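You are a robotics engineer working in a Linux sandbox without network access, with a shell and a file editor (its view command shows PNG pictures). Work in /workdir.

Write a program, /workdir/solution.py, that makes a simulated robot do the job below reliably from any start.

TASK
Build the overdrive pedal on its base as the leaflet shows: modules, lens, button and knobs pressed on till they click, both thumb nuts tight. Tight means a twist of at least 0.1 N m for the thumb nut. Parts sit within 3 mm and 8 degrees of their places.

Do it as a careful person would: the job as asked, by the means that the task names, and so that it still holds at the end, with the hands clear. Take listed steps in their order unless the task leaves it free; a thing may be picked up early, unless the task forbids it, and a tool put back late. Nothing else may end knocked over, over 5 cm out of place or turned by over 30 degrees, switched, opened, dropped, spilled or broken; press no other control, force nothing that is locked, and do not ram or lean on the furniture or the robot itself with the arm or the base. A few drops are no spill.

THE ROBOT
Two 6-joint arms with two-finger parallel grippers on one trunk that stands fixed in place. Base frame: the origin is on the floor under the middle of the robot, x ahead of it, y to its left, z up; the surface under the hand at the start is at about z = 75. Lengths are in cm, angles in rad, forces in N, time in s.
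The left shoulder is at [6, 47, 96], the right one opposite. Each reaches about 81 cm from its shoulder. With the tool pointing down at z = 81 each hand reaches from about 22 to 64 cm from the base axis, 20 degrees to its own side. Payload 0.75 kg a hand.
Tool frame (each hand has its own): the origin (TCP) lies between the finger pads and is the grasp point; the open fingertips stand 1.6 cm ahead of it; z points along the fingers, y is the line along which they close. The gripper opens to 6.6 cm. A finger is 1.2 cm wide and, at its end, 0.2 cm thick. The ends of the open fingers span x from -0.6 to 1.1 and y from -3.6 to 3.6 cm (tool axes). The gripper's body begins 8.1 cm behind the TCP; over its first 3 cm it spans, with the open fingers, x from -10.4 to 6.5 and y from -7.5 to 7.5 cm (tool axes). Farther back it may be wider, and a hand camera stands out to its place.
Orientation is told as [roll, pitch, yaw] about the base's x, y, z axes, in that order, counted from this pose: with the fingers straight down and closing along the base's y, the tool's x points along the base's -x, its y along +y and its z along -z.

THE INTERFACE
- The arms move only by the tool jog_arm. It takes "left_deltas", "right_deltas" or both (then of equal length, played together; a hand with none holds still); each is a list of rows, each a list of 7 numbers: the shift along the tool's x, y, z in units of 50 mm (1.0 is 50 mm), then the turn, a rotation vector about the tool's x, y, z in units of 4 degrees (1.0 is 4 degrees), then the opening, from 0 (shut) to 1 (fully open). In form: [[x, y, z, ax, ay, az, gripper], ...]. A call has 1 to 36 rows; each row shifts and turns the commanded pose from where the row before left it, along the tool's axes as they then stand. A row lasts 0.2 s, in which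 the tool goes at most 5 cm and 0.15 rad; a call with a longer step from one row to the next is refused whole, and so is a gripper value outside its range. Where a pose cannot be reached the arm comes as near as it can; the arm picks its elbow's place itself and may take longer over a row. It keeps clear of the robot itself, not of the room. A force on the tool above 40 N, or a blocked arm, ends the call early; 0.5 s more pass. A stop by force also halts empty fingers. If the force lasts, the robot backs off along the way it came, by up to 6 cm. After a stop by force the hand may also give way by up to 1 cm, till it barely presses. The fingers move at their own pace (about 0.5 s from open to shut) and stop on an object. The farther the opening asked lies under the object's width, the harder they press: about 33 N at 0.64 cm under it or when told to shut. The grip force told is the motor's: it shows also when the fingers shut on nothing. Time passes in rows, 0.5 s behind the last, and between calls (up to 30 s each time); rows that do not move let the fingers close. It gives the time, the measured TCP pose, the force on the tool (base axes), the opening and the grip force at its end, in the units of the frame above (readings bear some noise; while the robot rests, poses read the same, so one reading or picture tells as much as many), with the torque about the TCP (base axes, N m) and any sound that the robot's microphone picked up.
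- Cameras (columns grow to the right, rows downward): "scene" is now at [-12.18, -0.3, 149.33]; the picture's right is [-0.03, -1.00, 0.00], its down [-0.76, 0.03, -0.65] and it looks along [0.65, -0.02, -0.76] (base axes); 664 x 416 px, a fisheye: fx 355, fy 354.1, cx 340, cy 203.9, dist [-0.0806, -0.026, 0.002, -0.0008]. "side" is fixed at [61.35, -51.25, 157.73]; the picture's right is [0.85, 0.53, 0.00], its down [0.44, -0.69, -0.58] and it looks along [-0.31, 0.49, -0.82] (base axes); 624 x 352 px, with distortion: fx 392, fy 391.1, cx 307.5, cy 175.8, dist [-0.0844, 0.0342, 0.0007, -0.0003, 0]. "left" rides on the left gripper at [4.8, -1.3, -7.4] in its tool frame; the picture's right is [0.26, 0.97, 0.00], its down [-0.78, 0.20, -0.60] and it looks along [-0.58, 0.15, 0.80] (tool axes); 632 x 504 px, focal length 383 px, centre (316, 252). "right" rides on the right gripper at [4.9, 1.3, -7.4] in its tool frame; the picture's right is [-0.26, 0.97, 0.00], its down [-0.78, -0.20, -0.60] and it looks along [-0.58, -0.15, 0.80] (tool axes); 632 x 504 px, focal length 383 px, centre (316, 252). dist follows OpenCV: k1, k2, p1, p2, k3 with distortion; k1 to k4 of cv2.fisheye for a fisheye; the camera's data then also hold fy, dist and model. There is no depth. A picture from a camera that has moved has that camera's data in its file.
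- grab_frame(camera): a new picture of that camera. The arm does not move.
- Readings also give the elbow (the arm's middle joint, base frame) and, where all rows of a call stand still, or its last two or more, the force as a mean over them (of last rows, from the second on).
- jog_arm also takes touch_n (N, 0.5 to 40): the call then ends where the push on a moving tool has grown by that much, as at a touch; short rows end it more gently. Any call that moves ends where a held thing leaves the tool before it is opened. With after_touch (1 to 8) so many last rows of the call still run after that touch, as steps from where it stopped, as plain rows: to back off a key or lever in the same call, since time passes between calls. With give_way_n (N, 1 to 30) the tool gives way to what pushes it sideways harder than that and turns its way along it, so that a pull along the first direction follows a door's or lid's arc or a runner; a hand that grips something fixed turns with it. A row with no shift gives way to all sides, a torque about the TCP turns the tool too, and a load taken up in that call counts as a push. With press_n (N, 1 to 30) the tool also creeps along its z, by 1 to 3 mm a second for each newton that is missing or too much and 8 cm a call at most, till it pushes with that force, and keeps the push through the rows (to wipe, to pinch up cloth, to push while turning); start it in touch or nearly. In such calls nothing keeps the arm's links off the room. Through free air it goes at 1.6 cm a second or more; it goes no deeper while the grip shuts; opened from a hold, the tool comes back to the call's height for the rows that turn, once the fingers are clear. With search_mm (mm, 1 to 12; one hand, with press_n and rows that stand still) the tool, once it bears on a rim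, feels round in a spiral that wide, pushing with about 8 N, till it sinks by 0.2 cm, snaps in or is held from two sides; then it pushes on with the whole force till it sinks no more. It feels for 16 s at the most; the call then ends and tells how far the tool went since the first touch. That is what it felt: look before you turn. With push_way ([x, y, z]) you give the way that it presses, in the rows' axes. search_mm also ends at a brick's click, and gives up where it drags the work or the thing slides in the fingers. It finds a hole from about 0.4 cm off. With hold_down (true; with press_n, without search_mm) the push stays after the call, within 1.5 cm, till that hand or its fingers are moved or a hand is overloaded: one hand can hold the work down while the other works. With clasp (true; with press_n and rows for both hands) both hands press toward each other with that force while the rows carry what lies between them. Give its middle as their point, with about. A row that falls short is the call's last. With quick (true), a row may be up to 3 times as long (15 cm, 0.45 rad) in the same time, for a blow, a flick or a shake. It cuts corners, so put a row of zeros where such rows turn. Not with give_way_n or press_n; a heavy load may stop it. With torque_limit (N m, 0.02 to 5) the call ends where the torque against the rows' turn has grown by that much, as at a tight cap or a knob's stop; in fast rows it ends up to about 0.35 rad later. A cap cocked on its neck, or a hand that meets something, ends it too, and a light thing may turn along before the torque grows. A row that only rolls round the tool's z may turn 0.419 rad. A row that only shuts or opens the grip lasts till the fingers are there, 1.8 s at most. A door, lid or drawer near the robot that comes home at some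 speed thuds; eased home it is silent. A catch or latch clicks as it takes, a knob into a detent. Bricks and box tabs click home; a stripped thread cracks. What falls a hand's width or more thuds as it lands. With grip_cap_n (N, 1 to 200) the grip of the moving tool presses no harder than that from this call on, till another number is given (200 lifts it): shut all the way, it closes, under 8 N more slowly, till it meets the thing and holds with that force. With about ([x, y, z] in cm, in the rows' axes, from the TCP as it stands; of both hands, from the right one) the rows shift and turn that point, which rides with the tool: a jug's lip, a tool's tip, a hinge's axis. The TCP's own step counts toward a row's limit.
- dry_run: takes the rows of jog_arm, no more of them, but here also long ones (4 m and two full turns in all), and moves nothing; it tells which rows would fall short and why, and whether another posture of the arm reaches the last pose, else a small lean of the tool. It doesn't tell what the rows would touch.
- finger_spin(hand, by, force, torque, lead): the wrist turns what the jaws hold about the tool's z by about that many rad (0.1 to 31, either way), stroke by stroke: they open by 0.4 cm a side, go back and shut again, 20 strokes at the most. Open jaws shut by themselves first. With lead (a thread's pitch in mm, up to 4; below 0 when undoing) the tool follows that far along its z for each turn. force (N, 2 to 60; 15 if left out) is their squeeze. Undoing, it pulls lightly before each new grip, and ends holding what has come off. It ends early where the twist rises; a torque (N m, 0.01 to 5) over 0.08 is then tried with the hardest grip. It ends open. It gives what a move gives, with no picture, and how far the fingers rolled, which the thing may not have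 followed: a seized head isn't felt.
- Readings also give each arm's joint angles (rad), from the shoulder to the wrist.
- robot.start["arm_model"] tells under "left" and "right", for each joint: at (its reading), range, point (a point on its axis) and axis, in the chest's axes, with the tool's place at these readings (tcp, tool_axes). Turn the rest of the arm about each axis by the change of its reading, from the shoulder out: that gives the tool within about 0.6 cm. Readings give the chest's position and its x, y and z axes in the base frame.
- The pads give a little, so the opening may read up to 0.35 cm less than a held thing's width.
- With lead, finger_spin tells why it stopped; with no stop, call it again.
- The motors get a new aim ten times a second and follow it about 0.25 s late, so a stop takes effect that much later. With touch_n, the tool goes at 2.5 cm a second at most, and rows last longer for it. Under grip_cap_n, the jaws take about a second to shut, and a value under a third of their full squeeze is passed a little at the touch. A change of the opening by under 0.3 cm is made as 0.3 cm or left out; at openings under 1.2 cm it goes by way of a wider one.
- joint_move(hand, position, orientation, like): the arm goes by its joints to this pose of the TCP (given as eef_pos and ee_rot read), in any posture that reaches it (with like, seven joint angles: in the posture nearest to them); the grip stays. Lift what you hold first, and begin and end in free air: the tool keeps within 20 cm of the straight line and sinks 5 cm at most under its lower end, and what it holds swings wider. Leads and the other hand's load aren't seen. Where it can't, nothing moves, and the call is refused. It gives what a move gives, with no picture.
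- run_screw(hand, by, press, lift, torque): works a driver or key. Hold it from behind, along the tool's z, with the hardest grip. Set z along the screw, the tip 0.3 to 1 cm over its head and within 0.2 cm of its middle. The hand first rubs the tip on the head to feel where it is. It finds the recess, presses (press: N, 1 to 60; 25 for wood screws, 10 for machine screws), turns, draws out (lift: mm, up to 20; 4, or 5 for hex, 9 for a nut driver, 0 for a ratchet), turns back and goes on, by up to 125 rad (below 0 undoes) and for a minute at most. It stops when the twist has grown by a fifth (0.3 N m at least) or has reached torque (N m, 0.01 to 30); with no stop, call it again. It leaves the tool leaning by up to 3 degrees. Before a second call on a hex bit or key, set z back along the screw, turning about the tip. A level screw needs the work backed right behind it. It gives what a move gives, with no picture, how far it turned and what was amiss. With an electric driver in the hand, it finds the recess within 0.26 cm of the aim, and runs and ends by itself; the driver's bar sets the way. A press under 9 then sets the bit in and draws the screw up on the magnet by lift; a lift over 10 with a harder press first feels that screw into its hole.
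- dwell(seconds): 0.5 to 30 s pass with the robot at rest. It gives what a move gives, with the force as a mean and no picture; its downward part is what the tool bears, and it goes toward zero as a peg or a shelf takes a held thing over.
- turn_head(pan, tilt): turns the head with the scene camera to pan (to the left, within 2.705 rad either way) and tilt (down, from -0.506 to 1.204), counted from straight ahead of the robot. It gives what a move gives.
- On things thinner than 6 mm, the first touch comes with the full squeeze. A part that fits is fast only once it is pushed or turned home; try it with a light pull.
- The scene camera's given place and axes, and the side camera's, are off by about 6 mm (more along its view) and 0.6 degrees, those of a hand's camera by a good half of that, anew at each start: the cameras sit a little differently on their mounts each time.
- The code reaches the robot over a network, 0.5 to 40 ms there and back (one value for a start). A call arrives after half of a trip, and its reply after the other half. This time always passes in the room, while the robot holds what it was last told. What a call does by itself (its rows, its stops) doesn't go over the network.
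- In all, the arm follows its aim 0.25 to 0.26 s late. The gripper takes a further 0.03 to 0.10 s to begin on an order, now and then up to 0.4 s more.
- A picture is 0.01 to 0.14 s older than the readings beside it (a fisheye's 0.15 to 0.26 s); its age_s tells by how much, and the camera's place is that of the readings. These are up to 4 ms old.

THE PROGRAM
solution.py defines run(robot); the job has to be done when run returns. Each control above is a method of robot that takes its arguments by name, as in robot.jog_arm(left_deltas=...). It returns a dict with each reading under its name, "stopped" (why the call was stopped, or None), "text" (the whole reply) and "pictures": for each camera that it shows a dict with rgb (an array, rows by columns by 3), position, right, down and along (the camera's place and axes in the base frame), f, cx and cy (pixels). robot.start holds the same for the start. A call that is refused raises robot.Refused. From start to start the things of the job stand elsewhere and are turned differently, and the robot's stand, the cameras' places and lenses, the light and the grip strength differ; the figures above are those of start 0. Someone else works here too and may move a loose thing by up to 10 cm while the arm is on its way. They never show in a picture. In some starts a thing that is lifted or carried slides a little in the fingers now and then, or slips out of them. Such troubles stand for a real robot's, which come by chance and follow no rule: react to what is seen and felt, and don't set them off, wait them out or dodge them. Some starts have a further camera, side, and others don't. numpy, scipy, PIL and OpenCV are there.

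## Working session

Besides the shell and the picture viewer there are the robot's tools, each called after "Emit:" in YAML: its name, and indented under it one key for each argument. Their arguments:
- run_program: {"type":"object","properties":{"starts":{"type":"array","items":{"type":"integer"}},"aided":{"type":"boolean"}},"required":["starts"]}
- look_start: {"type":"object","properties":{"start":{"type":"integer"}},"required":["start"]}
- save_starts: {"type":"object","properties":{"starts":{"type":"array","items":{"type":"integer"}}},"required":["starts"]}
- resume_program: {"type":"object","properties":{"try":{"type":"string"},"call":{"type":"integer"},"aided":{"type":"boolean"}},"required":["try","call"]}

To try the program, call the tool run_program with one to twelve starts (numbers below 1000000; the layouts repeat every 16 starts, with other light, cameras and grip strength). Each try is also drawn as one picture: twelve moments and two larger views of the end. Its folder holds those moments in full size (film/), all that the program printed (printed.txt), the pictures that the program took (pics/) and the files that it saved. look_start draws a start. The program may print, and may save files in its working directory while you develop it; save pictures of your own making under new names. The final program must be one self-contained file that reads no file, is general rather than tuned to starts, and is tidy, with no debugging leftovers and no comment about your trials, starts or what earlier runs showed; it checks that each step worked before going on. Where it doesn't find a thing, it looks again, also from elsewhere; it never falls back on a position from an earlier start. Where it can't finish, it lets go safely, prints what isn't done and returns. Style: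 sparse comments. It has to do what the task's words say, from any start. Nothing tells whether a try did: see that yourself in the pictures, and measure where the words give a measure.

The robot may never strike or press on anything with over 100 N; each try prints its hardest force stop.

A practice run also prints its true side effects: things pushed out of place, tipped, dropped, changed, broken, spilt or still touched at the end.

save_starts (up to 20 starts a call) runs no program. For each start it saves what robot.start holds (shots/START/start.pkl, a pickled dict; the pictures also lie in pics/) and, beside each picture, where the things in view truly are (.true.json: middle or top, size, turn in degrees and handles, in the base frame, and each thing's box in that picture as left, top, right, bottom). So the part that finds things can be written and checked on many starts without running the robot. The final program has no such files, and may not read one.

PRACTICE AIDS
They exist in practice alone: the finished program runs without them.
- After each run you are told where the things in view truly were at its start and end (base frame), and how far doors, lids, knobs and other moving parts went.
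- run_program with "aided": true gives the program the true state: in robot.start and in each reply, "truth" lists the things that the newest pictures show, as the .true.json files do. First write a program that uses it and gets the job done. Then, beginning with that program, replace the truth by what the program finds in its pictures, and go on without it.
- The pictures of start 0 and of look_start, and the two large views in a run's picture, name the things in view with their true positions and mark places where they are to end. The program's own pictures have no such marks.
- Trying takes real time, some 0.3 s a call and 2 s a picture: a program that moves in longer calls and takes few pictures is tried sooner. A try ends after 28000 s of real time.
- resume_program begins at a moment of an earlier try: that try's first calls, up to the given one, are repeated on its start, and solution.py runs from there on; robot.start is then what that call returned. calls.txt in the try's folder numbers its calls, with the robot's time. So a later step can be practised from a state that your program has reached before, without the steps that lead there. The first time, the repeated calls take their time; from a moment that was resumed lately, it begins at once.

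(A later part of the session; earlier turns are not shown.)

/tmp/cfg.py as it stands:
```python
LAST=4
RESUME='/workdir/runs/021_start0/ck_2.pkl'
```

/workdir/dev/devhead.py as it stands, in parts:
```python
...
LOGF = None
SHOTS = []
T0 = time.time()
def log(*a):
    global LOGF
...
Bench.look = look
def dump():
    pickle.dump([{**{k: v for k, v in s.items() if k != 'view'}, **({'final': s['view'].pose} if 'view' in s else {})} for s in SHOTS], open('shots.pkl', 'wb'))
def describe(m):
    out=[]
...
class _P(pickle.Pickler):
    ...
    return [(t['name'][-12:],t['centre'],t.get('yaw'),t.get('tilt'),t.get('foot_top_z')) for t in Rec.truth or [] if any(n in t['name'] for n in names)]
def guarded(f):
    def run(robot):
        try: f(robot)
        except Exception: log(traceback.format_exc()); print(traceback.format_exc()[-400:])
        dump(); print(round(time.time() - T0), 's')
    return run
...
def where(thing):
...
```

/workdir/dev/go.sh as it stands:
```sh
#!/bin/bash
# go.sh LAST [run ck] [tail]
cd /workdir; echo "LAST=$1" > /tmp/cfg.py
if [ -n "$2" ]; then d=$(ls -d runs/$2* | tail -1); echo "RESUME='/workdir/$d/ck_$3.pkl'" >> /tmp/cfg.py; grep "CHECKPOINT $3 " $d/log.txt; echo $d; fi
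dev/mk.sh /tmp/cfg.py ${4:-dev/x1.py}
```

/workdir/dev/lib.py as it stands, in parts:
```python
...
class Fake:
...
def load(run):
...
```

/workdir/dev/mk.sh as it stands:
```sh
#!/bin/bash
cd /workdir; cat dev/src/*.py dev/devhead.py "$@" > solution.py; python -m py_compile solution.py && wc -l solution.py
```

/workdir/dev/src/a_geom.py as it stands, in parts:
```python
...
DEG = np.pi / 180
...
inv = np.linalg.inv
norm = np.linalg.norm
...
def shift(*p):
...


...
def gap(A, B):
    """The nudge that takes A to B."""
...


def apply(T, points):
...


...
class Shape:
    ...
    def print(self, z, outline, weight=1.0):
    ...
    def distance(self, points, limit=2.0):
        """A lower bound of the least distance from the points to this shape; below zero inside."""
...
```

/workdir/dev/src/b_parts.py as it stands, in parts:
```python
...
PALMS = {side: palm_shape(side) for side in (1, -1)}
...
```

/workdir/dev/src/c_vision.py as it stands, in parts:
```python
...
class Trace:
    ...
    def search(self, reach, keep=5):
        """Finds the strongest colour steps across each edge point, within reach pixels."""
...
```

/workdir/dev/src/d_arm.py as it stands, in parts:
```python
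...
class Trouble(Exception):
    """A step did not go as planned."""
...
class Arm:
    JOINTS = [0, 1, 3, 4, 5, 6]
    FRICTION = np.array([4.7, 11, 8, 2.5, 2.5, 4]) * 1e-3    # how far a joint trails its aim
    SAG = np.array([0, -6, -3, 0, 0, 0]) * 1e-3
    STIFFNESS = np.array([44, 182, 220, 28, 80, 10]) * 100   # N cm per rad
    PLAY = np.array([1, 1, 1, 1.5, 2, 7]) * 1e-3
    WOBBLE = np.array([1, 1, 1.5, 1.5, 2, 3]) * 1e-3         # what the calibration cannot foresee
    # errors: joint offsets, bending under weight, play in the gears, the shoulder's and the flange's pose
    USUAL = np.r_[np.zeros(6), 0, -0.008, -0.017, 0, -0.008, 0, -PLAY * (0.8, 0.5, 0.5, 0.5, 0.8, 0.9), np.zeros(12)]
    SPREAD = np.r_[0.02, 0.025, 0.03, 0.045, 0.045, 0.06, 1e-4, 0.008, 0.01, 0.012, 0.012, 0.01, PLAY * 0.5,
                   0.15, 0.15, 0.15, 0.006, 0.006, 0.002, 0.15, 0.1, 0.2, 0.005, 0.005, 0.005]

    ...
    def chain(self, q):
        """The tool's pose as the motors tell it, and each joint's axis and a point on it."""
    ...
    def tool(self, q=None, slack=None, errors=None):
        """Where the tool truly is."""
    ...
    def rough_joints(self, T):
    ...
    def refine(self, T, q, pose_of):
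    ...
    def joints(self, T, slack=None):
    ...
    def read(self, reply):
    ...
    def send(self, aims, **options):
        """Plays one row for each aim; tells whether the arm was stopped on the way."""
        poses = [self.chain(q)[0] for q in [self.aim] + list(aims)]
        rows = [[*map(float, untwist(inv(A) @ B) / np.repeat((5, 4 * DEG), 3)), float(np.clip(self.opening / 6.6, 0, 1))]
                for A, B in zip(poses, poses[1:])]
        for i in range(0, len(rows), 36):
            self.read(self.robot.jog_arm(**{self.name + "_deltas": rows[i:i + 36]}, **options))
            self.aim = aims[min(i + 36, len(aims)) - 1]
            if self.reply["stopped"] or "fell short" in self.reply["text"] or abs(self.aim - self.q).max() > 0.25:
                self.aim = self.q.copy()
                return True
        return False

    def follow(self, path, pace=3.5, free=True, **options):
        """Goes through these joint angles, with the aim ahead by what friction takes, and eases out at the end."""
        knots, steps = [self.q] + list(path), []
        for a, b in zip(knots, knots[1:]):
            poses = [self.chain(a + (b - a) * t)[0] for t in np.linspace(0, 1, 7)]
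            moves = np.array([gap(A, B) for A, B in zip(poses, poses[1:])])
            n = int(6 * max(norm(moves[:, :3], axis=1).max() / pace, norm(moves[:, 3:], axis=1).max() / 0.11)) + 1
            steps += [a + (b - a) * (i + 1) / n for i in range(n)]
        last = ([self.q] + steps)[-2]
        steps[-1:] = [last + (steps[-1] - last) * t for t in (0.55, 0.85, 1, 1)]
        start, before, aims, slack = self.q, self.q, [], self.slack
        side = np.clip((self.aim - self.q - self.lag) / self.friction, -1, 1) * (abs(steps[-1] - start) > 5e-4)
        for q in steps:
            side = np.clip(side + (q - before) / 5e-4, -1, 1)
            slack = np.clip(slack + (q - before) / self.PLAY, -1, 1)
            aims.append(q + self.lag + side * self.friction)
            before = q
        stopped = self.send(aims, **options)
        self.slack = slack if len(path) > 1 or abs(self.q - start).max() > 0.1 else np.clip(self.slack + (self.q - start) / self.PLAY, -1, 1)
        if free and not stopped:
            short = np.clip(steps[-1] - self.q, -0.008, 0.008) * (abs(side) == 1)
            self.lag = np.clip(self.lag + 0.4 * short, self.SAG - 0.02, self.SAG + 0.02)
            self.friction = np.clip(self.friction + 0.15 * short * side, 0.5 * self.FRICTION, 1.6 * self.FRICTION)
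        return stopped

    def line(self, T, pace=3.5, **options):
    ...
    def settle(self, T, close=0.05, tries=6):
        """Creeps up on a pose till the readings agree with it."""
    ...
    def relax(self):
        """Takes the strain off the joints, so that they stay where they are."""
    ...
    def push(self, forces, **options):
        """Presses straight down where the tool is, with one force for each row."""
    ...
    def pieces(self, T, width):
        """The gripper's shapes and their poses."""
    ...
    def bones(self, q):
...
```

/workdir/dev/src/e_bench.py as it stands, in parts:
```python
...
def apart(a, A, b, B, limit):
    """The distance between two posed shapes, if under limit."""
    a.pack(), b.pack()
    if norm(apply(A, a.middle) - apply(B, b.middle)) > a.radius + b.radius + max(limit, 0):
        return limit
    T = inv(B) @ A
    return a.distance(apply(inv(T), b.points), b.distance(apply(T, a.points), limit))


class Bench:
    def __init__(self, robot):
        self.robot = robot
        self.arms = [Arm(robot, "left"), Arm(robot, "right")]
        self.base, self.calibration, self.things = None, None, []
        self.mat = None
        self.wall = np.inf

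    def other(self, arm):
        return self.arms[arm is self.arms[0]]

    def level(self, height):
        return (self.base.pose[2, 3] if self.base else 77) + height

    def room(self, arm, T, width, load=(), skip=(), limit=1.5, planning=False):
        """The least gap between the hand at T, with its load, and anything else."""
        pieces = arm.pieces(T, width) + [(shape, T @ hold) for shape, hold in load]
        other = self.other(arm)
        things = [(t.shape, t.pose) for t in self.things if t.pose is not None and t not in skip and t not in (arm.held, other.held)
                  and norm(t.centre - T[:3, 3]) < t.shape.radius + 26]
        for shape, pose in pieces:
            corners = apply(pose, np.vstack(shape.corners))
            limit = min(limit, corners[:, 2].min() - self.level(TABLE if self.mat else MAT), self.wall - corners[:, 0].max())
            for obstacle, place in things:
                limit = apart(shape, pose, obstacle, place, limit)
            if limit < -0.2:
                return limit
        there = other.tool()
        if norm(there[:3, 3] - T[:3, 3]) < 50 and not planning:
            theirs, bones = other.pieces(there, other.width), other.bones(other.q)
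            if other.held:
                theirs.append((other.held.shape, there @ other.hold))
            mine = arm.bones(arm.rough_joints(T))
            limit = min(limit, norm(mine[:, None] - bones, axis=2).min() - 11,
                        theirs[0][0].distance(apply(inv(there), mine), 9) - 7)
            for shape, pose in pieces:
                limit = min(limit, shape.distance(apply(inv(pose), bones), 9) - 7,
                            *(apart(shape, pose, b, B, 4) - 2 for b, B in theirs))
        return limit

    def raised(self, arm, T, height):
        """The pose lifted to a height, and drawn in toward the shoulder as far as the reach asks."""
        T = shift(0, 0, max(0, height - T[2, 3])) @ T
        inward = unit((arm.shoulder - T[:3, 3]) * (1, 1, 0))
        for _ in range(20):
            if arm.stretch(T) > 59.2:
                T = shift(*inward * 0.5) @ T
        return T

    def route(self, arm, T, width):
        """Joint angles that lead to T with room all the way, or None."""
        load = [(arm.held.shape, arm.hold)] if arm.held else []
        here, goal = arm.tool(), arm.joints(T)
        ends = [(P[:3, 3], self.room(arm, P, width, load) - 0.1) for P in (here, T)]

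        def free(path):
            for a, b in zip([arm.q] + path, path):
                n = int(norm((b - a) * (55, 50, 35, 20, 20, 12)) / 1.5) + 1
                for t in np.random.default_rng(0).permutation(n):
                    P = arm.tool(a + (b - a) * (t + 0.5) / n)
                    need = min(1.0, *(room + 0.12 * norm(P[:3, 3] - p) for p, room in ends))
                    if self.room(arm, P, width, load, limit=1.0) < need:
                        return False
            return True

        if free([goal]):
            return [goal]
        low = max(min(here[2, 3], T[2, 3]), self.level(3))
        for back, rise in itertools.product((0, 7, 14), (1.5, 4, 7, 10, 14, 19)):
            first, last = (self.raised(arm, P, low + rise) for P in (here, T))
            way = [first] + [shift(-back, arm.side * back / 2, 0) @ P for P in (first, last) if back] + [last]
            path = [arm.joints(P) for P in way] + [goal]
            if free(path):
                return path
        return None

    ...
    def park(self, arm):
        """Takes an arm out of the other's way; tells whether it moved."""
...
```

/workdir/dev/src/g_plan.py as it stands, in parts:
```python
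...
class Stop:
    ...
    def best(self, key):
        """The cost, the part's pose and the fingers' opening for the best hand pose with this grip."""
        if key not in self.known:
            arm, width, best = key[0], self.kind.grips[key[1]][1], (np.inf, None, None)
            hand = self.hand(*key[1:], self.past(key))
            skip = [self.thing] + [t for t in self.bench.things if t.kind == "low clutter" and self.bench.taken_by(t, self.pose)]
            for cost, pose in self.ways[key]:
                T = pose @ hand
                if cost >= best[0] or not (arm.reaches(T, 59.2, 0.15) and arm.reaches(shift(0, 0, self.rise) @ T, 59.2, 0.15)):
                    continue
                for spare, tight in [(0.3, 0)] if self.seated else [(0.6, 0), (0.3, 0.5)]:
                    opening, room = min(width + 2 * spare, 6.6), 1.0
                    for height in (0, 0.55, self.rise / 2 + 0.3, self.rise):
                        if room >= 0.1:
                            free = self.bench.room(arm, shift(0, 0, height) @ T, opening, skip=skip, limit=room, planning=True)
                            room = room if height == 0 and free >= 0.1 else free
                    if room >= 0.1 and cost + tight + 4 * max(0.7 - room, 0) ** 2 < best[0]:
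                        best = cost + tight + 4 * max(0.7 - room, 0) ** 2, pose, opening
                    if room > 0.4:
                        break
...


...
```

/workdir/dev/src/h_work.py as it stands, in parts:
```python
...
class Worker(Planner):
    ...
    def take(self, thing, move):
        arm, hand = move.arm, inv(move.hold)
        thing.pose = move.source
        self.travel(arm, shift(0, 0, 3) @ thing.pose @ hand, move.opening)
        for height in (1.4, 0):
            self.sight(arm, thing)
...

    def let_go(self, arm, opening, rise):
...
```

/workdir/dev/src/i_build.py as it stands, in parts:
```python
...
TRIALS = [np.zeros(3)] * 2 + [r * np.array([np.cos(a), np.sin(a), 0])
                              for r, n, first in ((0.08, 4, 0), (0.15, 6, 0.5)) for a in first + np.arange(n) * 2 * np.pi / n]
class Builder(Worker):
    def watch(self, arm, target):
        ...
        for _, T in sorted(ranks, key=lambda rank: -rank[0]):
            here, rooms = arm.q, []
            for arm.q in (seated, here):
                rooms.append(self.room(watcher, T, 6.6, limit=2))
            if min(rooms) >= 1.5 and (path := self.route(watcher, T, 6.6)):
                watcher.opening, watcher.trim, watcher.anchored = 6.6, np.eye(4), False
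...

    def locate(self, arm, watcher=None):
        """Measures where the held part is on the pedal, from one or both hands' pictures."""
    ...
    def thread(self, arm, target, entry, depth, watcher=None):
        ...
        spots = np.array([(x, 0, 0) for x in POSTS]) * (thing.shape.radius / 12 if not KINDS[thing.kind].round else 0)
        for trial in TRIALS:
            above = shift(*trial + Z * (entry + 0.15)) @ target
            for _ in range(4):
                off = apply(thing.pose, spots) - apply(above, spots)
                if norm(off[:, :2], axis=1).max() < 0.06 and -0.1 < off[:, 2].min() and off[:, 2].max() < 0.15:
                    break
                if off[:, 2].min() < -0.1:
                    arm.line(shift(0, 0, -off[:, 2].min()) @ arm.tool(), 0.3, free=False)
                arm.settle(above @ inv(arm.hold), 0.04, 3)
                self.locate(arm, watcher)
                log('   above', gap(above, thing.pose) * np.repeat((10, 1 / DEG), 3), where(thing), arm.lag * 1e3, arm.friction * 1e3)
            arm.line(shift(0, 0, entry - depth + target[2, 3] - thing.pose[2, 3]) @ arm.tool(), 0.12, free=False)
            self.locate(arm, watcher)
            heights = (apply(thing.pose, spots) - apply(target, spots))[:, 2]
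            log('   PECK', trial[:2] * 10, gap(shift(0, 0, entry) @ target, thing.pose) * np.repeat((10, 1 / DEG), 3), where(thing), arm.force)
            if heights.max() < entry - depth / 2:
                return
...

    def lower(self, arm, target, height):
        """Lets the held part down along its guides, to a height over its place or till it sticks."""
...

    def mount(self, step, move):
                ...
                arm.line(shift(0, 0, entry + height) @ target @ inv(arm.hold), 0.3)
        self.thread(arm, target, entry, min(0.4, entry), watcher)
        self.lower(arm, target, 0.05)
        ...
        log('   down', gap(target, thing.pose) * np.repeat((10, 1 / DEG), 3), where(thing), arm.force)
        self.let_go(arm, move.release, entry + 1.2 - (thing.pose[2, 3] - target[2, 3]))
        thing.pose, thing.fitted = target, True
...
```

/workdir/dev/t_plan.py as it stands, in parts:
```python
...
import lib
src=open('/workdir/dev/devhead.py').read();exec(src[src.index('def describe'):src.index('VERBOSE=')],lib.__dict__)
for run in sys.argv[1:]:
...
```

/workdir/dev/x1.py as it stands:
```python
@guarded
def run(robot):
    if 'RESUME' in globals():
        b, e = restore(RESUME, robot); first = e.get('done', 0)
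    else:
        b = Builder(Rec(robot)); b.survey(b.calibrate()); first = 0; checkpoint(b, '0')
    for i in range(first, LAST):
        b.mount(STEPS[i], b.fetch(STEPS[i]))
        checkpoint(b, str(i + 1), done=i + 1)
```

```bash
cd /workdir; cat runs/022_start0/log.txt | cut -c1-600; python - <<'E'
import pickle
for o in pickle.load(open('/workdir/runs/022_start0/rec.pkl','rb'))[3:9]: print(o[3][:300].replace('\n',' / '))
E
```

```text
[271 c190 p0] right hand would fall short: row 33, 34, 35 (row 33: the arm would meet the other arm; short by 0.6 cm and 0.0 rad; no clear posture reaches the last pose from here; it does with the tool turned by [0.209, -0.157, 0.0] rad about the base axes)
[271 c190 p0] right hand would fall short: row 28, 29, 30, 31, 32, 33, 34, 35 (row 28: the arm would meet the other arm; short by 1.1 cm and 0.0 rad; no clear posture reaches the last pose from here; it does with the tool turned by [0.244, -0.07, 0.07] rad about the base axes)
[271 c190 p0] right hand would fall short: row 29, 30, 31, 32, 33, 34, 35 (row 29: the arm would meet the other arm; short by 0.7 cm and 0.0 rad; no clear posture reaches the last pose from here; it does with the tool turned by [0.244, 0.052, 0.07] rad about the base axes)
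[274 c191 p0] right hand would fall short: row 34, 35 (row 34: the arm would meet the other arm; short by 1.3 cm and 0.0 rad; no clear posture reaches the last pose from here; it does with the tool turned by [0.227, 0.017, 0.122] rad about the base axes)
[274 c191 p0] right hand would fall short: row 31, 32, 33, 34, 35 (row 31: the arm would meet the other arm; short by 0.7 cm and 0.0 rad; no clear posture reaches the last pose from here; it does with the tool turned by [0.506, -0.052, 0.14] rad about the base axes)
[275 c191 p0] right hand would fall short: row 32, 33, 34, 35 (row 32: the arm is stretched; short by 0.5 cm and 0.0 rad; no clear posture reaches the last pose from here; it does with the tool turned by [0.209, -0.471, 0.052] rad about the base axes)
right hand would fall short: row 35 (row 35: the arm would meet the other arm; short by 0.8 cm and 0.0 rad; no clear posture reaches the last pose from here; it does with the tool turned by [0.14, 0.209, 0.052] rad about the base axes)
right hand would fall short: row 35 (row 35: the arm would meet the other arm; short by 1.1 cm and 0.0 rad; no clear posture reaches the last pose from here; it does with the tool turned by [0.192, 0.157, 0.105] rad about the base axes)
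right hand would fall short: row 30, 31, 32, 33, 34, 35 (row 30: the arm would meet the other arm; short by 0.8 cm and 0.0 rad; no clear posture reaches the last pose from here; it does with the tool turned by [0.506, -0.105, 0.0] rad about the base axes)
right hand would fall short: row 28, 29, 30, 31, 32, 33, 34, 35 (row 28: the arm would meet the other arm; short by 0.5 cm and 0.0 rad; no clear posture reaches the last pose from here)
right hand would fall short: row 31, 32, 33, 34, 35 (row 31: the arm would meet the other arm; short by 0.5 cm and 0.0 rad; no clear posture reaches the last pose from here; it does with the tool turned by [0.506, 0.14, 0.0] rad about the base axes)
right hand would fall short: row 31, 32, 33, 34, 35 (row 31: the arm would meet the other arm; short by 1.3 cm and 0.0 rad; no clear posture reaches the last pose from here; it does with the tool turned by [0.175, -0.419, -0.262] rad about the base axes)
```

```bash
cd /workdir; cat > /tmp/t.py <<'E'
import sys,re;sys.path.insert(0,'/workdir/dev')
from lib import *
st=pickle.load(open('/workdir/shots/0/start.pkl','rb'));b=Bench(Fake(st));L,R=b.arms
for q,TL,poses,text in pickle.load(open('/workdir/runs/022_start0/rec.pkl','rb')):
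    m=re.search(r'row (\d+): the arm would meet the other',text)
    if not m: print('-',text[:90]);continue
    T=poses[int(m.group(1))];qr=R.refine(T,R.rough_joints(T),lambda q:R.chain(q)[0])
    d=min(apart(a,A,c,C,15) for a,A in R.pieces(T,6.6) for c,C in L.pieces(TL,1.8 ))
    print(m.group(1),'hull',round(d,1),'bones',norm(R.bones(qr)[:,None]-L.bones(q),axis=2).min().round(1),'palm-bone',round(min(PALMS[1].distance(apply(inv(TL),R.bones(qr)),20),PALMS[-1].distance(apply(inv(T),L.bones(q)),20)),1),'tcp',norm(T[:3,3]-TL[:3,3]).round(1))
E
python /tmp/t.py
```

```text
33 hull -1.6 bones 15.4 palm-bone 3.0 tcp 9.1
28 hull -0.5 bones 17.5 palm-bone 3.7 tcp 10.1
29 hull -0.7 bones 15.9 palm-bone 4.8 tcp 9.7
35 hull -0.4 bones 15.1 palm-bone 2.7 tcp 11.1
35 hull -1.3 bones 13.2 palm-bone 4.4 tcp 4.2
30 hull -1.3 bones 10.9 palm-bone 3.4 tcp 6.3
28 hull -1.1 bones 15.5 palm-bone 4.8 tcp 8.3
31 hull -1.1 bones 19.0 palm-bone 5.9 tcp 6.0
31 hull -1.1 bones 18.6 palm-bone 4.3 tcp 5.8
28 hull -0.9 bones 17.6 palm-bone 4.0 tcp 5.8
24 hull -1.3 bones 14.1 palm-bone 8.6 tcp 11.5
32 hull -1.3 bones 18.4 palm-bone 3.8 tcp 7.1
25 hull -2.5 bones 14.6 palm-bone 6.4 tcp 8.7
35 hull -1.4 bones 11.3 palm-bone 6.5 tcp 7.6
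35 hull -2.6 bones 10.4 palm-bone 3.9 tcp 4.4
29 hull -1.9 bones 15.2 palm-bone 2.0 tcp 10.3
34 hull -1.4 bones 12.2 palm-bone 4.5 tcp 3.3
31 hull -1.2 bones 16.9 palm-bone 2.6 tcp 10.2
- right hand would fall short: row 32, 33, 34, 35 (row 32: the arm is stretched; short by 0.
33 hull -1.0 bones 17.3 palm-bone 2.8 tcp 7.5
- right hand would fall short: row 30, 31, 32, 33, 34, 35 (row 30: joint 2, 3 at its end (1 
30 hull -1.4 bones 16.1 palm-bone 2.1 tcp 10.5
- right hand would fall short: row 33, 34, 35 (row 33: the arm is stretched; short by 0.9 cm
- right hand would fall short: row 31, 32, 33, 34, 35 (row 31: the arm is stretched; short b
32 hull -1.3 bones 12.8 palm-bone 4.0 tcp 4.6
29 hull -1.2 bones 16.4 palm-bone 2.0 tcp 13.7
22 hull -1.9 bones 13.8 palm-bone 2.9 tcp 5.2
28 hull -1.8 bones 14.4 palm-bone 3.3 tcp 9.6
23 hull -1.4 bones 15.8 palm-bone 3.1 tcp 12.2
28 hull -1.2 bones 17.8 palm-bone 6.5 tcp 8.4
- right hand would fall short: row 32, 33, 34, 35 (row 32: the arm is stretched; short by 0.
30 hull -1.2 bones 16.5 palm-bone 2.3 tcp 11.0
```

```bash
cd /workdir; python - <<'E'
import json,glob,numpy as np
for i in range(16):
    T={}
    for f in glob.glob(f'shots/{i}/pics/*.true.json'):
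        for t in json.load(open(f))['things']: T[t['name']]=t
    c=T['pedal circuit board']['centre'];x,y=c[0]-9.3,c[1]
    s=[]
    for py in (y+9.5,y-9.5):
        s.append([round(float(np.linalg.norm([x-6,py-sy,76.4+4.6+1+20-96])),1) for sy in (47,-47)])
    print(i,round(x,1),y,s,'cover',T['pedal cover']['centre'][:2],T['pedal cover']['yaw'],'board yaw',T['pedal circuit board']['yaw'])
E
```

```text
0 42.7 5.0 [[49.4, 71.9], [63.5, 56.5]] cover [51.8, 30.5] -90.0 board yaw -90.0
1 42.7 0.0 [[52.8, 67.6], [67.6, 52.8]] cover [51.8, 25.5] -90.0 board yaw -90.0
2 47.7 0.0 [[56.4, 70.5], [70.5, 56.4]] cover [47.4, 32.6] 23.0 board yaw -90.0
3 42.7 0.0 [[52.8, 67.6], [67.6, 52.8]] cover [46.3, 33.8] -86.0 board yaw -90.0
4 47.7 5.0 [[53.2, 74.5], [66.5, 59.8]] cover [58.9, 34.1] 14.0 board yaw -90.0
5 42.7 0.0 [[52.8, 67.6], [67.6, 52.8]] cover [40.9, 31.7] -21.0 board yaw -90.0
6 47.7 10.0 [[50.3, 78.7], [62.7, 63.5]] cover [59.4, 41.9] 93.0 board yaw -90.0
7 42.7 15.0 [[43.5, 80.6], [55.7, 64.3]] cover [44.3, 46.9] 164.0 board yaw -90.0
8 42.7 0.0 [[52.8, 67.6], [67.6, 52.8]] cover [40.2, 29.4] -64.0 board yaw -90.0
9 42.7 15.0 [[43.5, 80.6], [55.7, 64.3]] cover [53.6, 45.4] -91.0 board yaw -90.0
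10 42.7 0.0 [[52.8, 67.6], [67.6, 52.8]] cover [51.8, 25.5] -90.0 board yaw -90.0
11 42.7 0.0 [[52.8, 67.6], [67.6, 52.8]] cover [51.8, 25.5] -90.0 board yaw -90.0
12 47.7 10.0 [[50.3, 78.7], [62.7, 63.5]] cover [55.8, 34.4] -98.0 board yaw -90.0
13 42.7 10.0 [[46.3, 76.2], [59.5, 60.3]] cover [44.0, 42.6] 160.0 board yaw -90.0
14 42.7 0.0 [[52.8, 67.6], [67.6, 52.8]] cover [45.7, 33.0] 159.0 board yaw -90.0
15 42.7 15.0 [[43.5, 80.6], [55.7, 64.3]] cover [50.9, 44.7] -81.0 board yaw -90.0
```

```bash
cd /workdir; python - <<'E'
import re
def sub(f,a,b,n=1):
    s=open(f).read(); assert s.count(a)>=1,(f,a); open(f,'w').write(s.replace(a,b) if n==0 else s.replace(a,b,n))
f='dev/src/d_arm.py'
sub(f,'FRICTION = np.array([4.7, 11, 8, 2.5, 2.5, 4]) * 1e-3 ','FRICTION = np.array([4.4, 11.5, 6.5, 2, 2, 3]) * 1e-3  ')
sub(f,'SAG = np.array([0, -6, -3, 0, 0, 0])','SAG = np.array([0, -7, -4.3, 0, 0, 0])')
sub(f,'"fell short" in self.reply["text"]','"out of reach" in self.reply["text"]')
sub(f,'''            self.lag = np.clip(self.lag + 0.4 * short, self.SAG - 0.02, self.SAG + 0.02)
            self.friction = np.clip(self.friction + 0.15 * short * side,''','''            MOVES.append((self.name, start, steps[-1], self.q, self.aim, side, len(steps), self.force, self.reply[self.name + "_ft_torque"]))
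            self.lag = np.clip(self.lag + 0.2 * short, self.SAG - 0.02, self.SAG + 0.02)
            self.friction = np.clip(self.friction + 0.06 * short * side,''')
f='dev/src/e_bench.py'
sub(f,'''    def room(self, arm, T, width, load=(), skip=(), limit=1.5, planning=False):
        """The least gap between the hand at T, with its load, and anything else."""''','''    def room(self, arm, T, width, load=(), skip=(), limit=1.5):
        """The least gap between the hand at T, with its load, and what is on the bench."""''')
s=open(f).read()
a=s.index("        there = other.tool()\n        if norm(there");b=s.index("    def raised(")
s=s[:a]+'''        return limit

    def between(self, arm, T, width, load=()):
        """What is left of the gap that an arm at T should keep from the other arm."""
        other = self.other(arm)
        there = other.tool()
        if norm(there[:3, 3] - T[:3, 3]) > 50:
            return 2
        theirs, bones, mine = other.pieces(there, other.width), other.bones(other.q), arm.bones(arm.rough_joints(T))
        if other.held:
            theirs.append((other.held.shape, there @ other.hold))
        gaps = [norm(mine[:, None] - bones, axis=2).min() - 12, theirs[0][0].distance(apply(inv(there), mine), 10) - 8]
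        for shape, pose in arm.pieces(T, width) + [(shape, T @ hold) for shape, hold in load]:
            gaps += [shape.distance(apply(inv(pose), bones), 10) - 8] + [apart(shape, pose, b, B, 5) - 3 for b, B in theirs]
        return min(gaps)

'''+s[b:]
open(f,'w').write(s)
sub(f,'''        ends = [(P[:3, 3], self.room(arm, P, width, load) - 0.1) for P in (here, T)]
''','''        ends = [(P[:3, 3], self.room(arm, P, width, load) - 0.1) for P in (here, T)]
        least = min(self.between(arm, here, width, load) - 0.3, 0)
        if self.between(arm, T, width, load) < 0:
            return None
''')
sub(f,'''if self.room(arm, P, width, load, limit=1.0) < need:''','''if self.room(arm, P, width, load, limit=1.0) < need or self.between(arm, P, width, load) < least:''')
sub('dev/src/g_plan.py',', limit=room, planning=True)',', limit=room)')
f='dev/src/h_work.py'
sub(f,'''        thing.pose = move.source
''','''        thing.pose = move.source
        self.park(self.other(arm))
''')
f='dev/src/i_build.py'
sub(f,'''            here, rooms = arm.q, []
            for arm.q in (seated, here):
                rooms.append(self.room(watcher, T, 6.6, limit=2))
            if min(rooms) >= 1.5 and''','''            here, gaps = arm.q, []
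            for arm.q in (seated, here):
                gaps.append(self.between(watcher, T, 6.6))
            if min(gaps) >= 0.5 and self.room(watcher, T, 6.6) >= 1.5 and''')
s=open(f).read()
a=s.index("        for trial in TRIALS:");b=s.index("    def lower(")
s=s[:a]+'''        for trial in TRIALS:
            above = shift(*trial + Z * (entry + 0.35)) @ target
            if (low := (apply(above, spots) - apply(thing.pose, spots))[:, 2].max()) > 0.2:
                arm.line(shift(0, 0, low) @ arm.tool(), 0.3, free=False)
            arm.settle(above @ inv(arm.hold), 0.08, 2)
            self.locate(arm, watcher)
            log('   above', gap(above, thing.pose) * np.repeat((10, 1 / DEG), 3), where(thing), arm.lag * 1e3, arm.friction * 1e3)
            arm.follow([arm.joints(shift(0, 0, -drop) @ above @ inv(arm.hold)) for drop in (0.2, 0.35 + depth)], 0.1, free=False)
            self.locate(arm, watcher)
            heights = (apply(thing.pose, spots) - apply(target, spots))[:, 2]
            log('   PECK', trial[:2] * 10, gap(shift(0, 0, entry) @ target, thing.pose) * np.repeat((10, 1 / DEG), 3), where(thing), arm.force)
            if heights.max() < entry - depth / 2:
                return
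        raise Trouble(f"the {thing.kind} did not go in")

'''+s[b:]
open(f,'w').write(s)
f='dev/devhead.py'
sub(f,"SHOTS = []\n","SHOTS = []\nMOVES = []\n")
sub(f,"def dump():\n","def dump():\n    pickle.dump(MOVES, open('moves.pkl', 'wb'))\n")
sub(f,"def guarded(f):\n    def run(robot):\n","def guarded(f):\n    def run(robot):\n        global T0; T0 = time.time()\n")
E
dev/go.sh 4 021 2
```

```text
[337 c189 p69] CHECKPOINT 2 call 189
runs/021_start0
1805 solution.py
```

Emit:
resume_program:
  try: "021_start0"
  call: 189
  aided: true

```text
start 0: the program ran to its end; ended at 397 s after 88 calls; force stops 0; side effects: none; picture: runs/023_start0/film.png
truly, at the start (base frame, cm): block battery middle [35.0, -25.1, 76.7], turned -85.0 degrees; long spacer middle [34.1, 17.0, 76.8], turned 104.0 degrees; long spacer middle [40.4, 36.5, 76.8], turned 125.0 degrees; pedal circuit board middle [52.0, 5.0, 78.8], turned -90.0 degrees; short spacer middle [37.0, 15.4, 76.7], turned -59.0 degrees; short spacer middle [46.1, 34.3, 76.7], turned -54.0 degrees; pedal cover middle [51.8, 30.5, 78.2], turned -90.0 degrees; tone module middle [53.4, -18.2, 76.5], turned 93.0 degrees; tone module middle [53.8, -21.0, 76.6], turned -96.0 degrees; tone module middle [44.3, -25.2, 76.5], turned 1.0 degrees; thumb nut middle [44.2, -15.0, 76.5], turned -47.0 degrees; thumb nut middle [53.7, -14.7, 76.5], turned 18.0 degrees; lamp lens middle [42.5, -19.2, 76.4], turned -23.0 degrees; foot button middle [44.3, -31.6, 76.5], turned 173.0 degrees; pedal knob middle [49.5, -10.4, 76.8], turned 159.0 degrees; pedal knob middle [48.5, -15.8, 76.8], turned 88.0 degrees
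truly, at the end (base frame, cm): block battery middle [42.6, 4.9, 77.2], turned -90.0 degrees; long spacer middle [42.6, -4.5, 77.3], turned 66.0 degrees; pedal circuit board middle [42.7, 4.9, 80.2], turned -90.0 degrees; short spacer middle [37.0, 15.4, 76.7], turned -59.0 degrees; short spacer middle [46.1, 34.3, 76.7], turned -54.0 degrees; pedal cover middle [51.8, 30.5, 78.2], turned -90.0 degrees; tone module middle [53.4, -18.2, 76.5], turned 94.0 degrees; tone module middle [53.8, -21.0, 76.6], turned -96.0 degrees; tone module middle [44.3, -25.2, 76.5], turned 2.0 degrees; thumb nut middle [53.7, -14.7, 76.5], turned 18.0 degrees; lamp lens middle [42.5, -19.2, 76.4], turned -23.0 degrees; foot button middle [44.3, -31.6, 76.5], turned 173.0 degrees; pedal knob middle [49.5, -10.4, 76.8], turned 159.0 degrees; pedal knob middle [48.5, -15.8, 76.8], turned 88.0 degrees; pedal knob middle [53.5, -24.9, 76.8], turned 104.0 degrees; pedal base middle [42.7, 5.0, 78.7], turned -90.0 degrees
198 s
```

```bash
cd /workdir; W=210 dev/L
```

```text
/workdir/runs/023_start0
[0 c189 p0] move battery right final 1.67 (34.2,-25.0) yaw 94 pitch 23 st 32.2 -> (42.1,5.0) yaw 90 pitch 23 st 57.2 w 2.6 open 3.8 hold [ 0.58 -0. 1.36]
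[4 c191 p1] sight battery 0.96 [ 1.26 1.04 0.04 -0.59 -0.19 0.03] 0.05
[6 c193 p2] sight battery 0.91 [ 0.11 0.63 -0.08 -0.13 -0.07 -0.17] 0.05
[8 c195 p2] at grip [-0.16 0.36 -0.01 0.01 0.03 -0.04]
[10 c196 p2] gripped 2.5 2.6 33.1 [-0.8 0.07 -0.47 -0. 0.2 -0.05]
[13 c198 p3] gauge battery 0.71 252.36 [-0.82 -0.43 -0.4 0.65 0.43 -0.18] width 2.5
[25 c201 p4] locate [0.67 0.72] [254. 158.] moved [ 0.33 -0.55 0.98] hold [ 0.4 0.13 -0.61 0.02 0.24 -0.07]
[25 c201 p4] near [-2.28 -2.55 8.88 -0.95 -0.19 0.31] ('T', [42.4, 4.7, 78.7], -89.0, 0)
[28 c203 p5] locate [0.67 0.74] [253. 157.] moved [0.25 0.31 0.39] hold [-0.06 -0.03 0.09 0.07 -0.11 -0.05]
[28 c203 p5] near [ 0.38 -1.13 3.14 -0.5 -0.26 0.06] ('T', [42.7, 4.8, 78.2], -90.0, 0)
[34 c206 p6] locate [0.67 0.73] [253. 156.] moved [-0.04 -0.15 -0.34] hold [-0.04 -0.01 0.02 0.06 -0.11 -0. ]
[34 c206 p6] above [ 0.31 -1.11 -0.3 -0.35 -0.25 0.12] ('T', [42.7, 4.8, 78.2], -90.0, 1) [ -1.27 -11.28 -4.99 3.42 0.04 0.82] [5.42 9.62 6.44 3.2 1.95 4.06]
[41 c208 p7] locate [0.66 0.73] [253. 159.] moved [-0.45 -0.15 -0.14] hold [-0.11 0.02 -0.1 -0.01 0.69 0.11]
[41 c208 p7] PECK [0. 0.] [ 0.72 -0.17 -0.15 -0.48 -0.17 -0.06] ('T', [42.7, 4.9, 77.8], -90.0, 0) [-1.1 -1.4 3.9]
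[52 c212 p8] locate [0.66 0.71] [254. 155.] moved [0.04 0.31 0.43] hold [ 0.1 -0.01 -0.12 0.08 0.29 -0.02]
[52 c212 p8] above [-0.26 -2.02 -2.53 -0.67 0.17 -0.21] ('T', [42.6, 4.7, 77.9], -90.0, 1) [ -0.59 -12.59 -6.88 4.46 0.27 0.26] [ 5.46 10.02 6.38 3.2 1.65 3.65]
[59 c214 p9] locate [0.66 0.75] [254. 156.] moved [ 0.6 -0.22 1. ] hold [ 0.06 0.03 -0.15 0.06 0.44 -0. ]
[59 c214 p9] PECK [0. 0.] [ 0.34 -0.39 0.3 -0.28 0.11 0.02] ('T', [42.7, 4.9, 77.9], -90.0, 1) [-3.4 -2.7 5.9]
[63 c216 p10] locate [0.67 0.71] [254. 159.] moved [-0.24 -0.11 -0.96] hold [-0.04 -0.01 0.07 0.02 0.08 0.02]
[63 c216 p10] above [-0.43 -0.83 -0.19 -0.74 0.21 0.28] ('T', [42.7, 4.8, 78.2], -89.0, 1) [ -0.59 -12.59 -6.88 4.46 0.27 0.26] [ 5.46 10.02 6.38 3.2 1.65 3.65]
[71 c218 p11] locate [0.67 0.73] [254. 157.] moved [-0.48 0.04 0.24] hold [-0.01 0. 0.01 -0.01 0.07 0.04]
[71 c218 p11] PECK [0.8 0. ] [1.65 0.3 0.54 0.11 0.04 0.07] ('T', [42.8, 4.9, 77.9], -90.0, 1) [-0.9 -0.9 4.7]
[79 c222 p12] locate [0.67 0.72] [254. 156.] moved [-0.01 0.07 0.59] hold [ 0.04 0.01 -0.06 -0.01 0.07 0.02]
[79 c222 p12] above [-0.21 -0.34 -1.13 -0.13 0.18 0.03] ('T', [42.6, 5.0, 78.1], -90.0, 1) [ 0.28 -14.33 -7.04 4.45 -0.75 2.35] [ 5.72 10.54 6.1 3.03 1.96 4.28]
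[86 c224 p13] locate [0.65 0.71] [255. 160.] moved [-0. 0.14 0.33] hold [ 0.03 -0.01 -0.03 0.02 0.09 -0.03]
[86 c224 p13] PECK [0. 0.8] [-0.55 0.93 -0.02 0.06 0.04 0.11] ('T', [42.6, 5.0, 77.8], -90.0, 1) [-0.6 -2.2 3.3]
[91 c226 p14] locate [0.66 0.73] [255. 159.] moved [-0.02 -0.05 -0.84] hold [ 0.01 -0.01 -0.01 0.09 0.01 -0.04]
[91 c226 p14] above [-0.31 -0.11 -1.49 -0.43 0.18 0.42] ('T', [42.5, 4.9, 78.1], -89.0, 1) [ 0.28 -14.33 -7.04 4.45 -0.75 2.35] [ 5.72 10.54 6.1 3.03 1.96 4.28]
[99 c228 p15] locate [0.64 0.74] [234. 156.] moved [0.58 0.08 1.17] hold [ 0.07 0.02 -0.14 0.01 0.18 0.03]
[99 c228 p15] PECK [-0.8 0. ] [-0.39 0.18 -2.85 0.26 0.15 -0.27] ('T', [42.6, 4.9, 77.5], -90.0, 1) [0.3 2.1 1.5]
[104 c229 p15] lower [-0.1 -0.05 2.62 0.1 0.05 -0.16] [-1.8 -2.4 -0.2]
[104 c230 p16] locate [0.65 0.7 ] [236. 156.] moved [-0.35 0.01 -0.17] hold [ 0.13 0.07 -0.21 0.01 0.1 0.06]
[104 c230 p16] down [-0.44 -0.04 2.44 0.02 0.11 -0.21] ('T', [42.6, 4.9, 77.5], -90.0, 1) [-1.8 -2.4 -0.2]
[108 c233 p17] DONE battery ('T', [42.6, 4.9, 77.2], -90.0, 0)
[108 c233 p17] CHECKPOINT 3 call 233
[109 c233 p17] move board left final 0.74 (51.5,4.5) yaw -45 pitch 15 st 57.3 -> (42.2,4.5) yaw -45 pitch 15 st 50.9 w 0.56 open 1.8 hold [1.15 0.28 2.83]
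[117 c236 p18] sight board 0.77 [ 0.24 0.66 -0.14 0.17 -0.15 0.16] 0.15
[119 c238 p19] sight board 0.74 [-0.23 -0.25 -0.11 0.09 0.05 0.19] 0.15
[124 c242 p19] at grip [ 0.08 -0.05 0.77 0.02 0.08 0.04]
[126 c243 p19] gripped 0.46 0.56 32.8 [ 0.2 -0.08 0.86 0.19 0.2 0.01]
[130 c245 p20] gauge board 0.74 427.62 [ 0.39 0.13 0.92 -0.03 0.05 -0.19] width 0.46
[139 c247 p20] watcher at [29.89 -3.67 92.13] 35.0 35.0 0.05
[140 c249 p22] locate [0.76 0.76 0.8 0.79] [428. 113. 445. 283.] moved [0.69 0.03 1.21] hold [ 0.08 -0.08 -0.08 0.24 -0.01 0.15]
[140 c249 p22] near [-0.82 0.97 10.13 -0.26 0.52 -0.66] ('T', [42.6, 5.1, 84.5], -91.0, 0)
[144 c252 p24] locate [0.75 0.75 0.8 0.79] [429. 117. 453. 276.] moved [ 0.32 0.21 -0.52] hold [ 0.01 -0.01 0.01 0.04 0.04 0.01]
[144 c252 p24] near [-0.03 1.21 4.68 0.22 -0.07 0.12] ('T', [42.6, 5.1, 84.0], -90.0, 0)
[147 c255 p26] locate [0.75 0.73 0.82 0.79] [427. 114. 447. 280.] moved [-0.28 -0.77 0.69] hold [ 0.01 -0.01 -0.08 0.06 -0.03 0.01]
[147 c255 p26] above [ 0.03 -0.56 1.52 -0.06 0.02 0.05] ('T', [42.7, 4.9, 84.0], -90.0, 0) [ -0.02 -7.53 -19.45 -2.65 7.1 0.78] [ 4.18 13.04 4.83 2.92 1.35 4.13]
[154 c258 p28] locate [0.75 0.76 0.81 0.79] [428. 120. 454. 275.] moved [-0.25 0.31 -0.46] hold [ 0.04 0.02 -0.05 -0.11 0.01 0.05]
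[154 c258 p28] PECK [0. 0.] [ 1.8 -0.89 -0.2 0.04 -0.49 -0.17] ('T', [42.8, 4.9, 83.5], -90.0, 1) [-0.9 0.7 7.9]
[163 c263 p30] locate [0.74 0.76 0.81 0.8 ] [428. 119. 450. 283.] moved [0.27 0.15 0.52] hold [-0.01 -0.01 0.04 0.06 0.05 -0.07]
[163 c263 p30] above [ 0.55 -0.97 1.84 -0.08 -0.02 -0.09] ('T', [42.7, 4.9, 84.1], -90.0, 0) [ -0.59 -7.76 -17.3 -2.32 5.61 1.61] [ 4.35 13.11 5.47 3.02 1.79 4.13]
[169 c266 p32] locate [0.75 0.73 0.8 0.8 ] [428. 108. 450. 288.] moved [-0.21 -0.21 0.31] hold [ 0.01 -0.03 -0.02 -0. 0.01 0. ]
[169 c266 p32] PECK [0. 0.] [-0.35 -0.32 -3. 0.08 0.21 0.05] ('T', [42.6, 4.9, 83.2], -90.0, 0) [ 0.4 0.9 -0.4]
[173 c267 p32] lower [ 0.41 -0.96 24.46 -0.03 0.09 -0.12] [-0.2 -1.1 0.8]
[175 c268 p32] lower [-0.03 -0.63 18.05 0.06 0.2 -0.14] [-0.4 0.2 0.2]
[180 c269 p32] lower [ 0.46 -0.68 12.13 0.04 0.25 -0.06] [-0.8 0.4 0.6]
[184 c270 p32] lower [ 0.24 -0.88 5.64 0.08 0.16 -0.12] [0. 1.1 0.5]
[187 c271 p32] lower [ 0.48 -0.97 1.96 -0.05 0.11 -0.1 ] [ 0.6 -0.1 -0.1]
[191 c272 p32] lower [ 0.73 -0.94 1.36 -0.16 -0. -0.03] [ 1.8 -1.7 -2. ]
[192 c274 p34] locate [0.77 0.65 0.79 0.72] [428. 69. 447. 240.] moved [-0.28 0.33 -0.7 ] hold [ 0.03 0.02 0.07 0.07 0.08 -0.01]
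[192 c274 p34] down [ 0.45 -0.61 0.66 -0.08 0.15 -0.08] ('T', [42.7, 4.9, 80.3], -90.0, 0) [ 1.8 -1.7 -2. ]
[198 c277 p35] DONE board ('T', [42.7, 4.9, 80.2], -90.0, 0)
[198 c277 p35] CHECKPOINT 4 call 277
```

```bash
cd /workdir; python - <<'E'
def sub(f,a,b,n=1):
    s=open(f).read(); assert s.count(a)>=1,(f,a); open(f,'w').write(s.replace(a,b) if n==0 else s.replace(a,b,n))
f='dev/src/i_build.py'
sub(f,'''        self.let_go(arm, move.release, entry + 1.2 -''','''        if thing.kind in ("button", "lens", "knob") or "module" in thing.kind:
            for force in (5, 10, 15, 20, 25):
                arm.push([force - 2.5, force, force])
                log('   push', force, gap(target, thing.pose) * np.repeat((10, 1 / DEG), 3), arm.force, arm.reply['text'][-100:] if 'click' in arm.reply['text'] else '', [k for k in arm.reply if 'sound' in k])
                if 'click' in arm.reply['text']:
                    break
            arm.relax()
            self.locate(arm, watcher)
            log('   pushed', gap(target, thing.pose) * np.repeat((10, 1 / DEG), 3), where(thing), arm.force)
        self.let_go(arm, move.release, entry + 1.2 -''')
sub(f,"min(0.4, entry), watcher","min(0.35, entry), watcher")
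E
dev/go.sh 7 023 4
```

```text
[198 c277 p35] CHECKPOINT 4 call 277
runs/023_start0
1814 solution.py
```

Emit:
resume_program:
  try: "023_start0"
  call: 277
  aided: true

```text
start 0: the program ran to its end; ended at 562 s after 118 calls; force stops 0; side effects: pedal module0 is still touched; picture: runs/024_start0/film.png
truly, at the start (base frame, cm): block battery middle [35.0, -25.1, 76.7], turned -85.0 degrees; long spacer middle [34.1, 17.0, 76.8], turned 104.0 degrees; long spacer middle [40.4, 36.5, 76.8], turned 125.0 degrees; pedal circuit board middle [52.0, 5.0, 78.8], turned -90.0 degrees; short spacer middle [37.0, 15.4, 76.7], turned -59.0 degrees; short spacer middle [46.1, 34.3, 76.7], turned -54.0 degrees; pedal cover middle [51.8, 30.5, 78.2], turned -90.0 degrees; tone module middle [53.4, -18.2, 76.5], turned 93.0 degrees; tone module middle [53.8, -21.0, 76.6], turned -96.0 degrees; tone module middle [44.3, -25.2, 76.5], turned 1.0 degrees; thumb nut middle [44.2, -15.0, 76.5], turned -47.0 degrees; thumb nut middle [53.7, -14.7, 76.5], turned 18.0 degrees; lamp lens middle [42.5, -19.2, 76.4], turned -23.0 degrees; foot button middle [44.3, -31.6, 76.5], turned 173.0 degrees; pedal knob middle [49.5, -10.4, 76.8], turned 159.0 degrees; pedal knob middle [48.5, -15.8, 76.8], turned 88.0 degrees
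truly, at the end (base frame, cm): block battery middle [42.6, 4.9, 77.2], turned -90.0 degrees; pedal circuit board middle [42.8, 4.9, 80.2], turned -90.0 degrees; short spacer middle [46.1, 34.3, 76.7], turned -54.0 degrees; pedal cover middle [51.8, 30.5, 78.2], turned -90.0 degrees; tone module middle [42.9, 9.5, 79.5], turned -90.0 degrees; tone module middle [53.8, -21.0, 76.6], turned -96.0 degrees; tone module middle [44.3, -25.2, 76.5], turned 2.0 degrees; thumb nut middle [44.2, -15.0, 76.5], turned -47.0 degrees; thumb nut middle [53.7, -14.7, 76.5], turned 18.0 degrees; lamp lens middle [42.5, -19.2, 76.4], turned -23.0 degrees; foot button middle [44.3, -31.6, 76.5], turned 173.0 degrees; pedal knob middle [49.5, -10.4, 76.8], turned 159.0 degrees; pedal knob middle [48.5, -15.8, 76.8], turned 88.0 degrees; pedal knob middle [53.5, -24.9, 76.8], turned 104.0 degrees; pedal base middle [42.7, 4.9, 78.7], turned -90.0 degrees; pedal kit board middle [44.2, 5.0, 75.9], turned -90.0 degrees
truly, parts that move: adding machine one key slides from 0 (shut) to 3 (open) mm: -0 at the start, -0 to -0 on the way, -0 at the end; adding machine zero key slides from 0 (shut) to 3 (open) mm: -0 at the start, -0 to -0 on the way, -0 at the end; adding machine two key slides from 0 (shut) to 3 (open) mm: -0 at the start, -0 to -0 on the way, -0 at the end
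 run
    b.mount(STEPS[i], b.fetch(STEPS[i]))
    ~~~~~~~^^^^^^^^^^^^^^^^^^^^^^^^^^^^^
  File "solution.py", line 1709, in mount
    self.thread(arm, target, entry, min(0.35, entry), watcher)
    ~~~~~~~~~~~^^^^^^^^^^^^^^^^^^^^^^^^^^^^^^^^^^^^^^^^^^^^^^^
  File "solution.py", line 1688, in thread
    raise Trouble(f"the {thing.kind} did not go in")
<run_path>.Trouble: the red module did not go in

271 s
```

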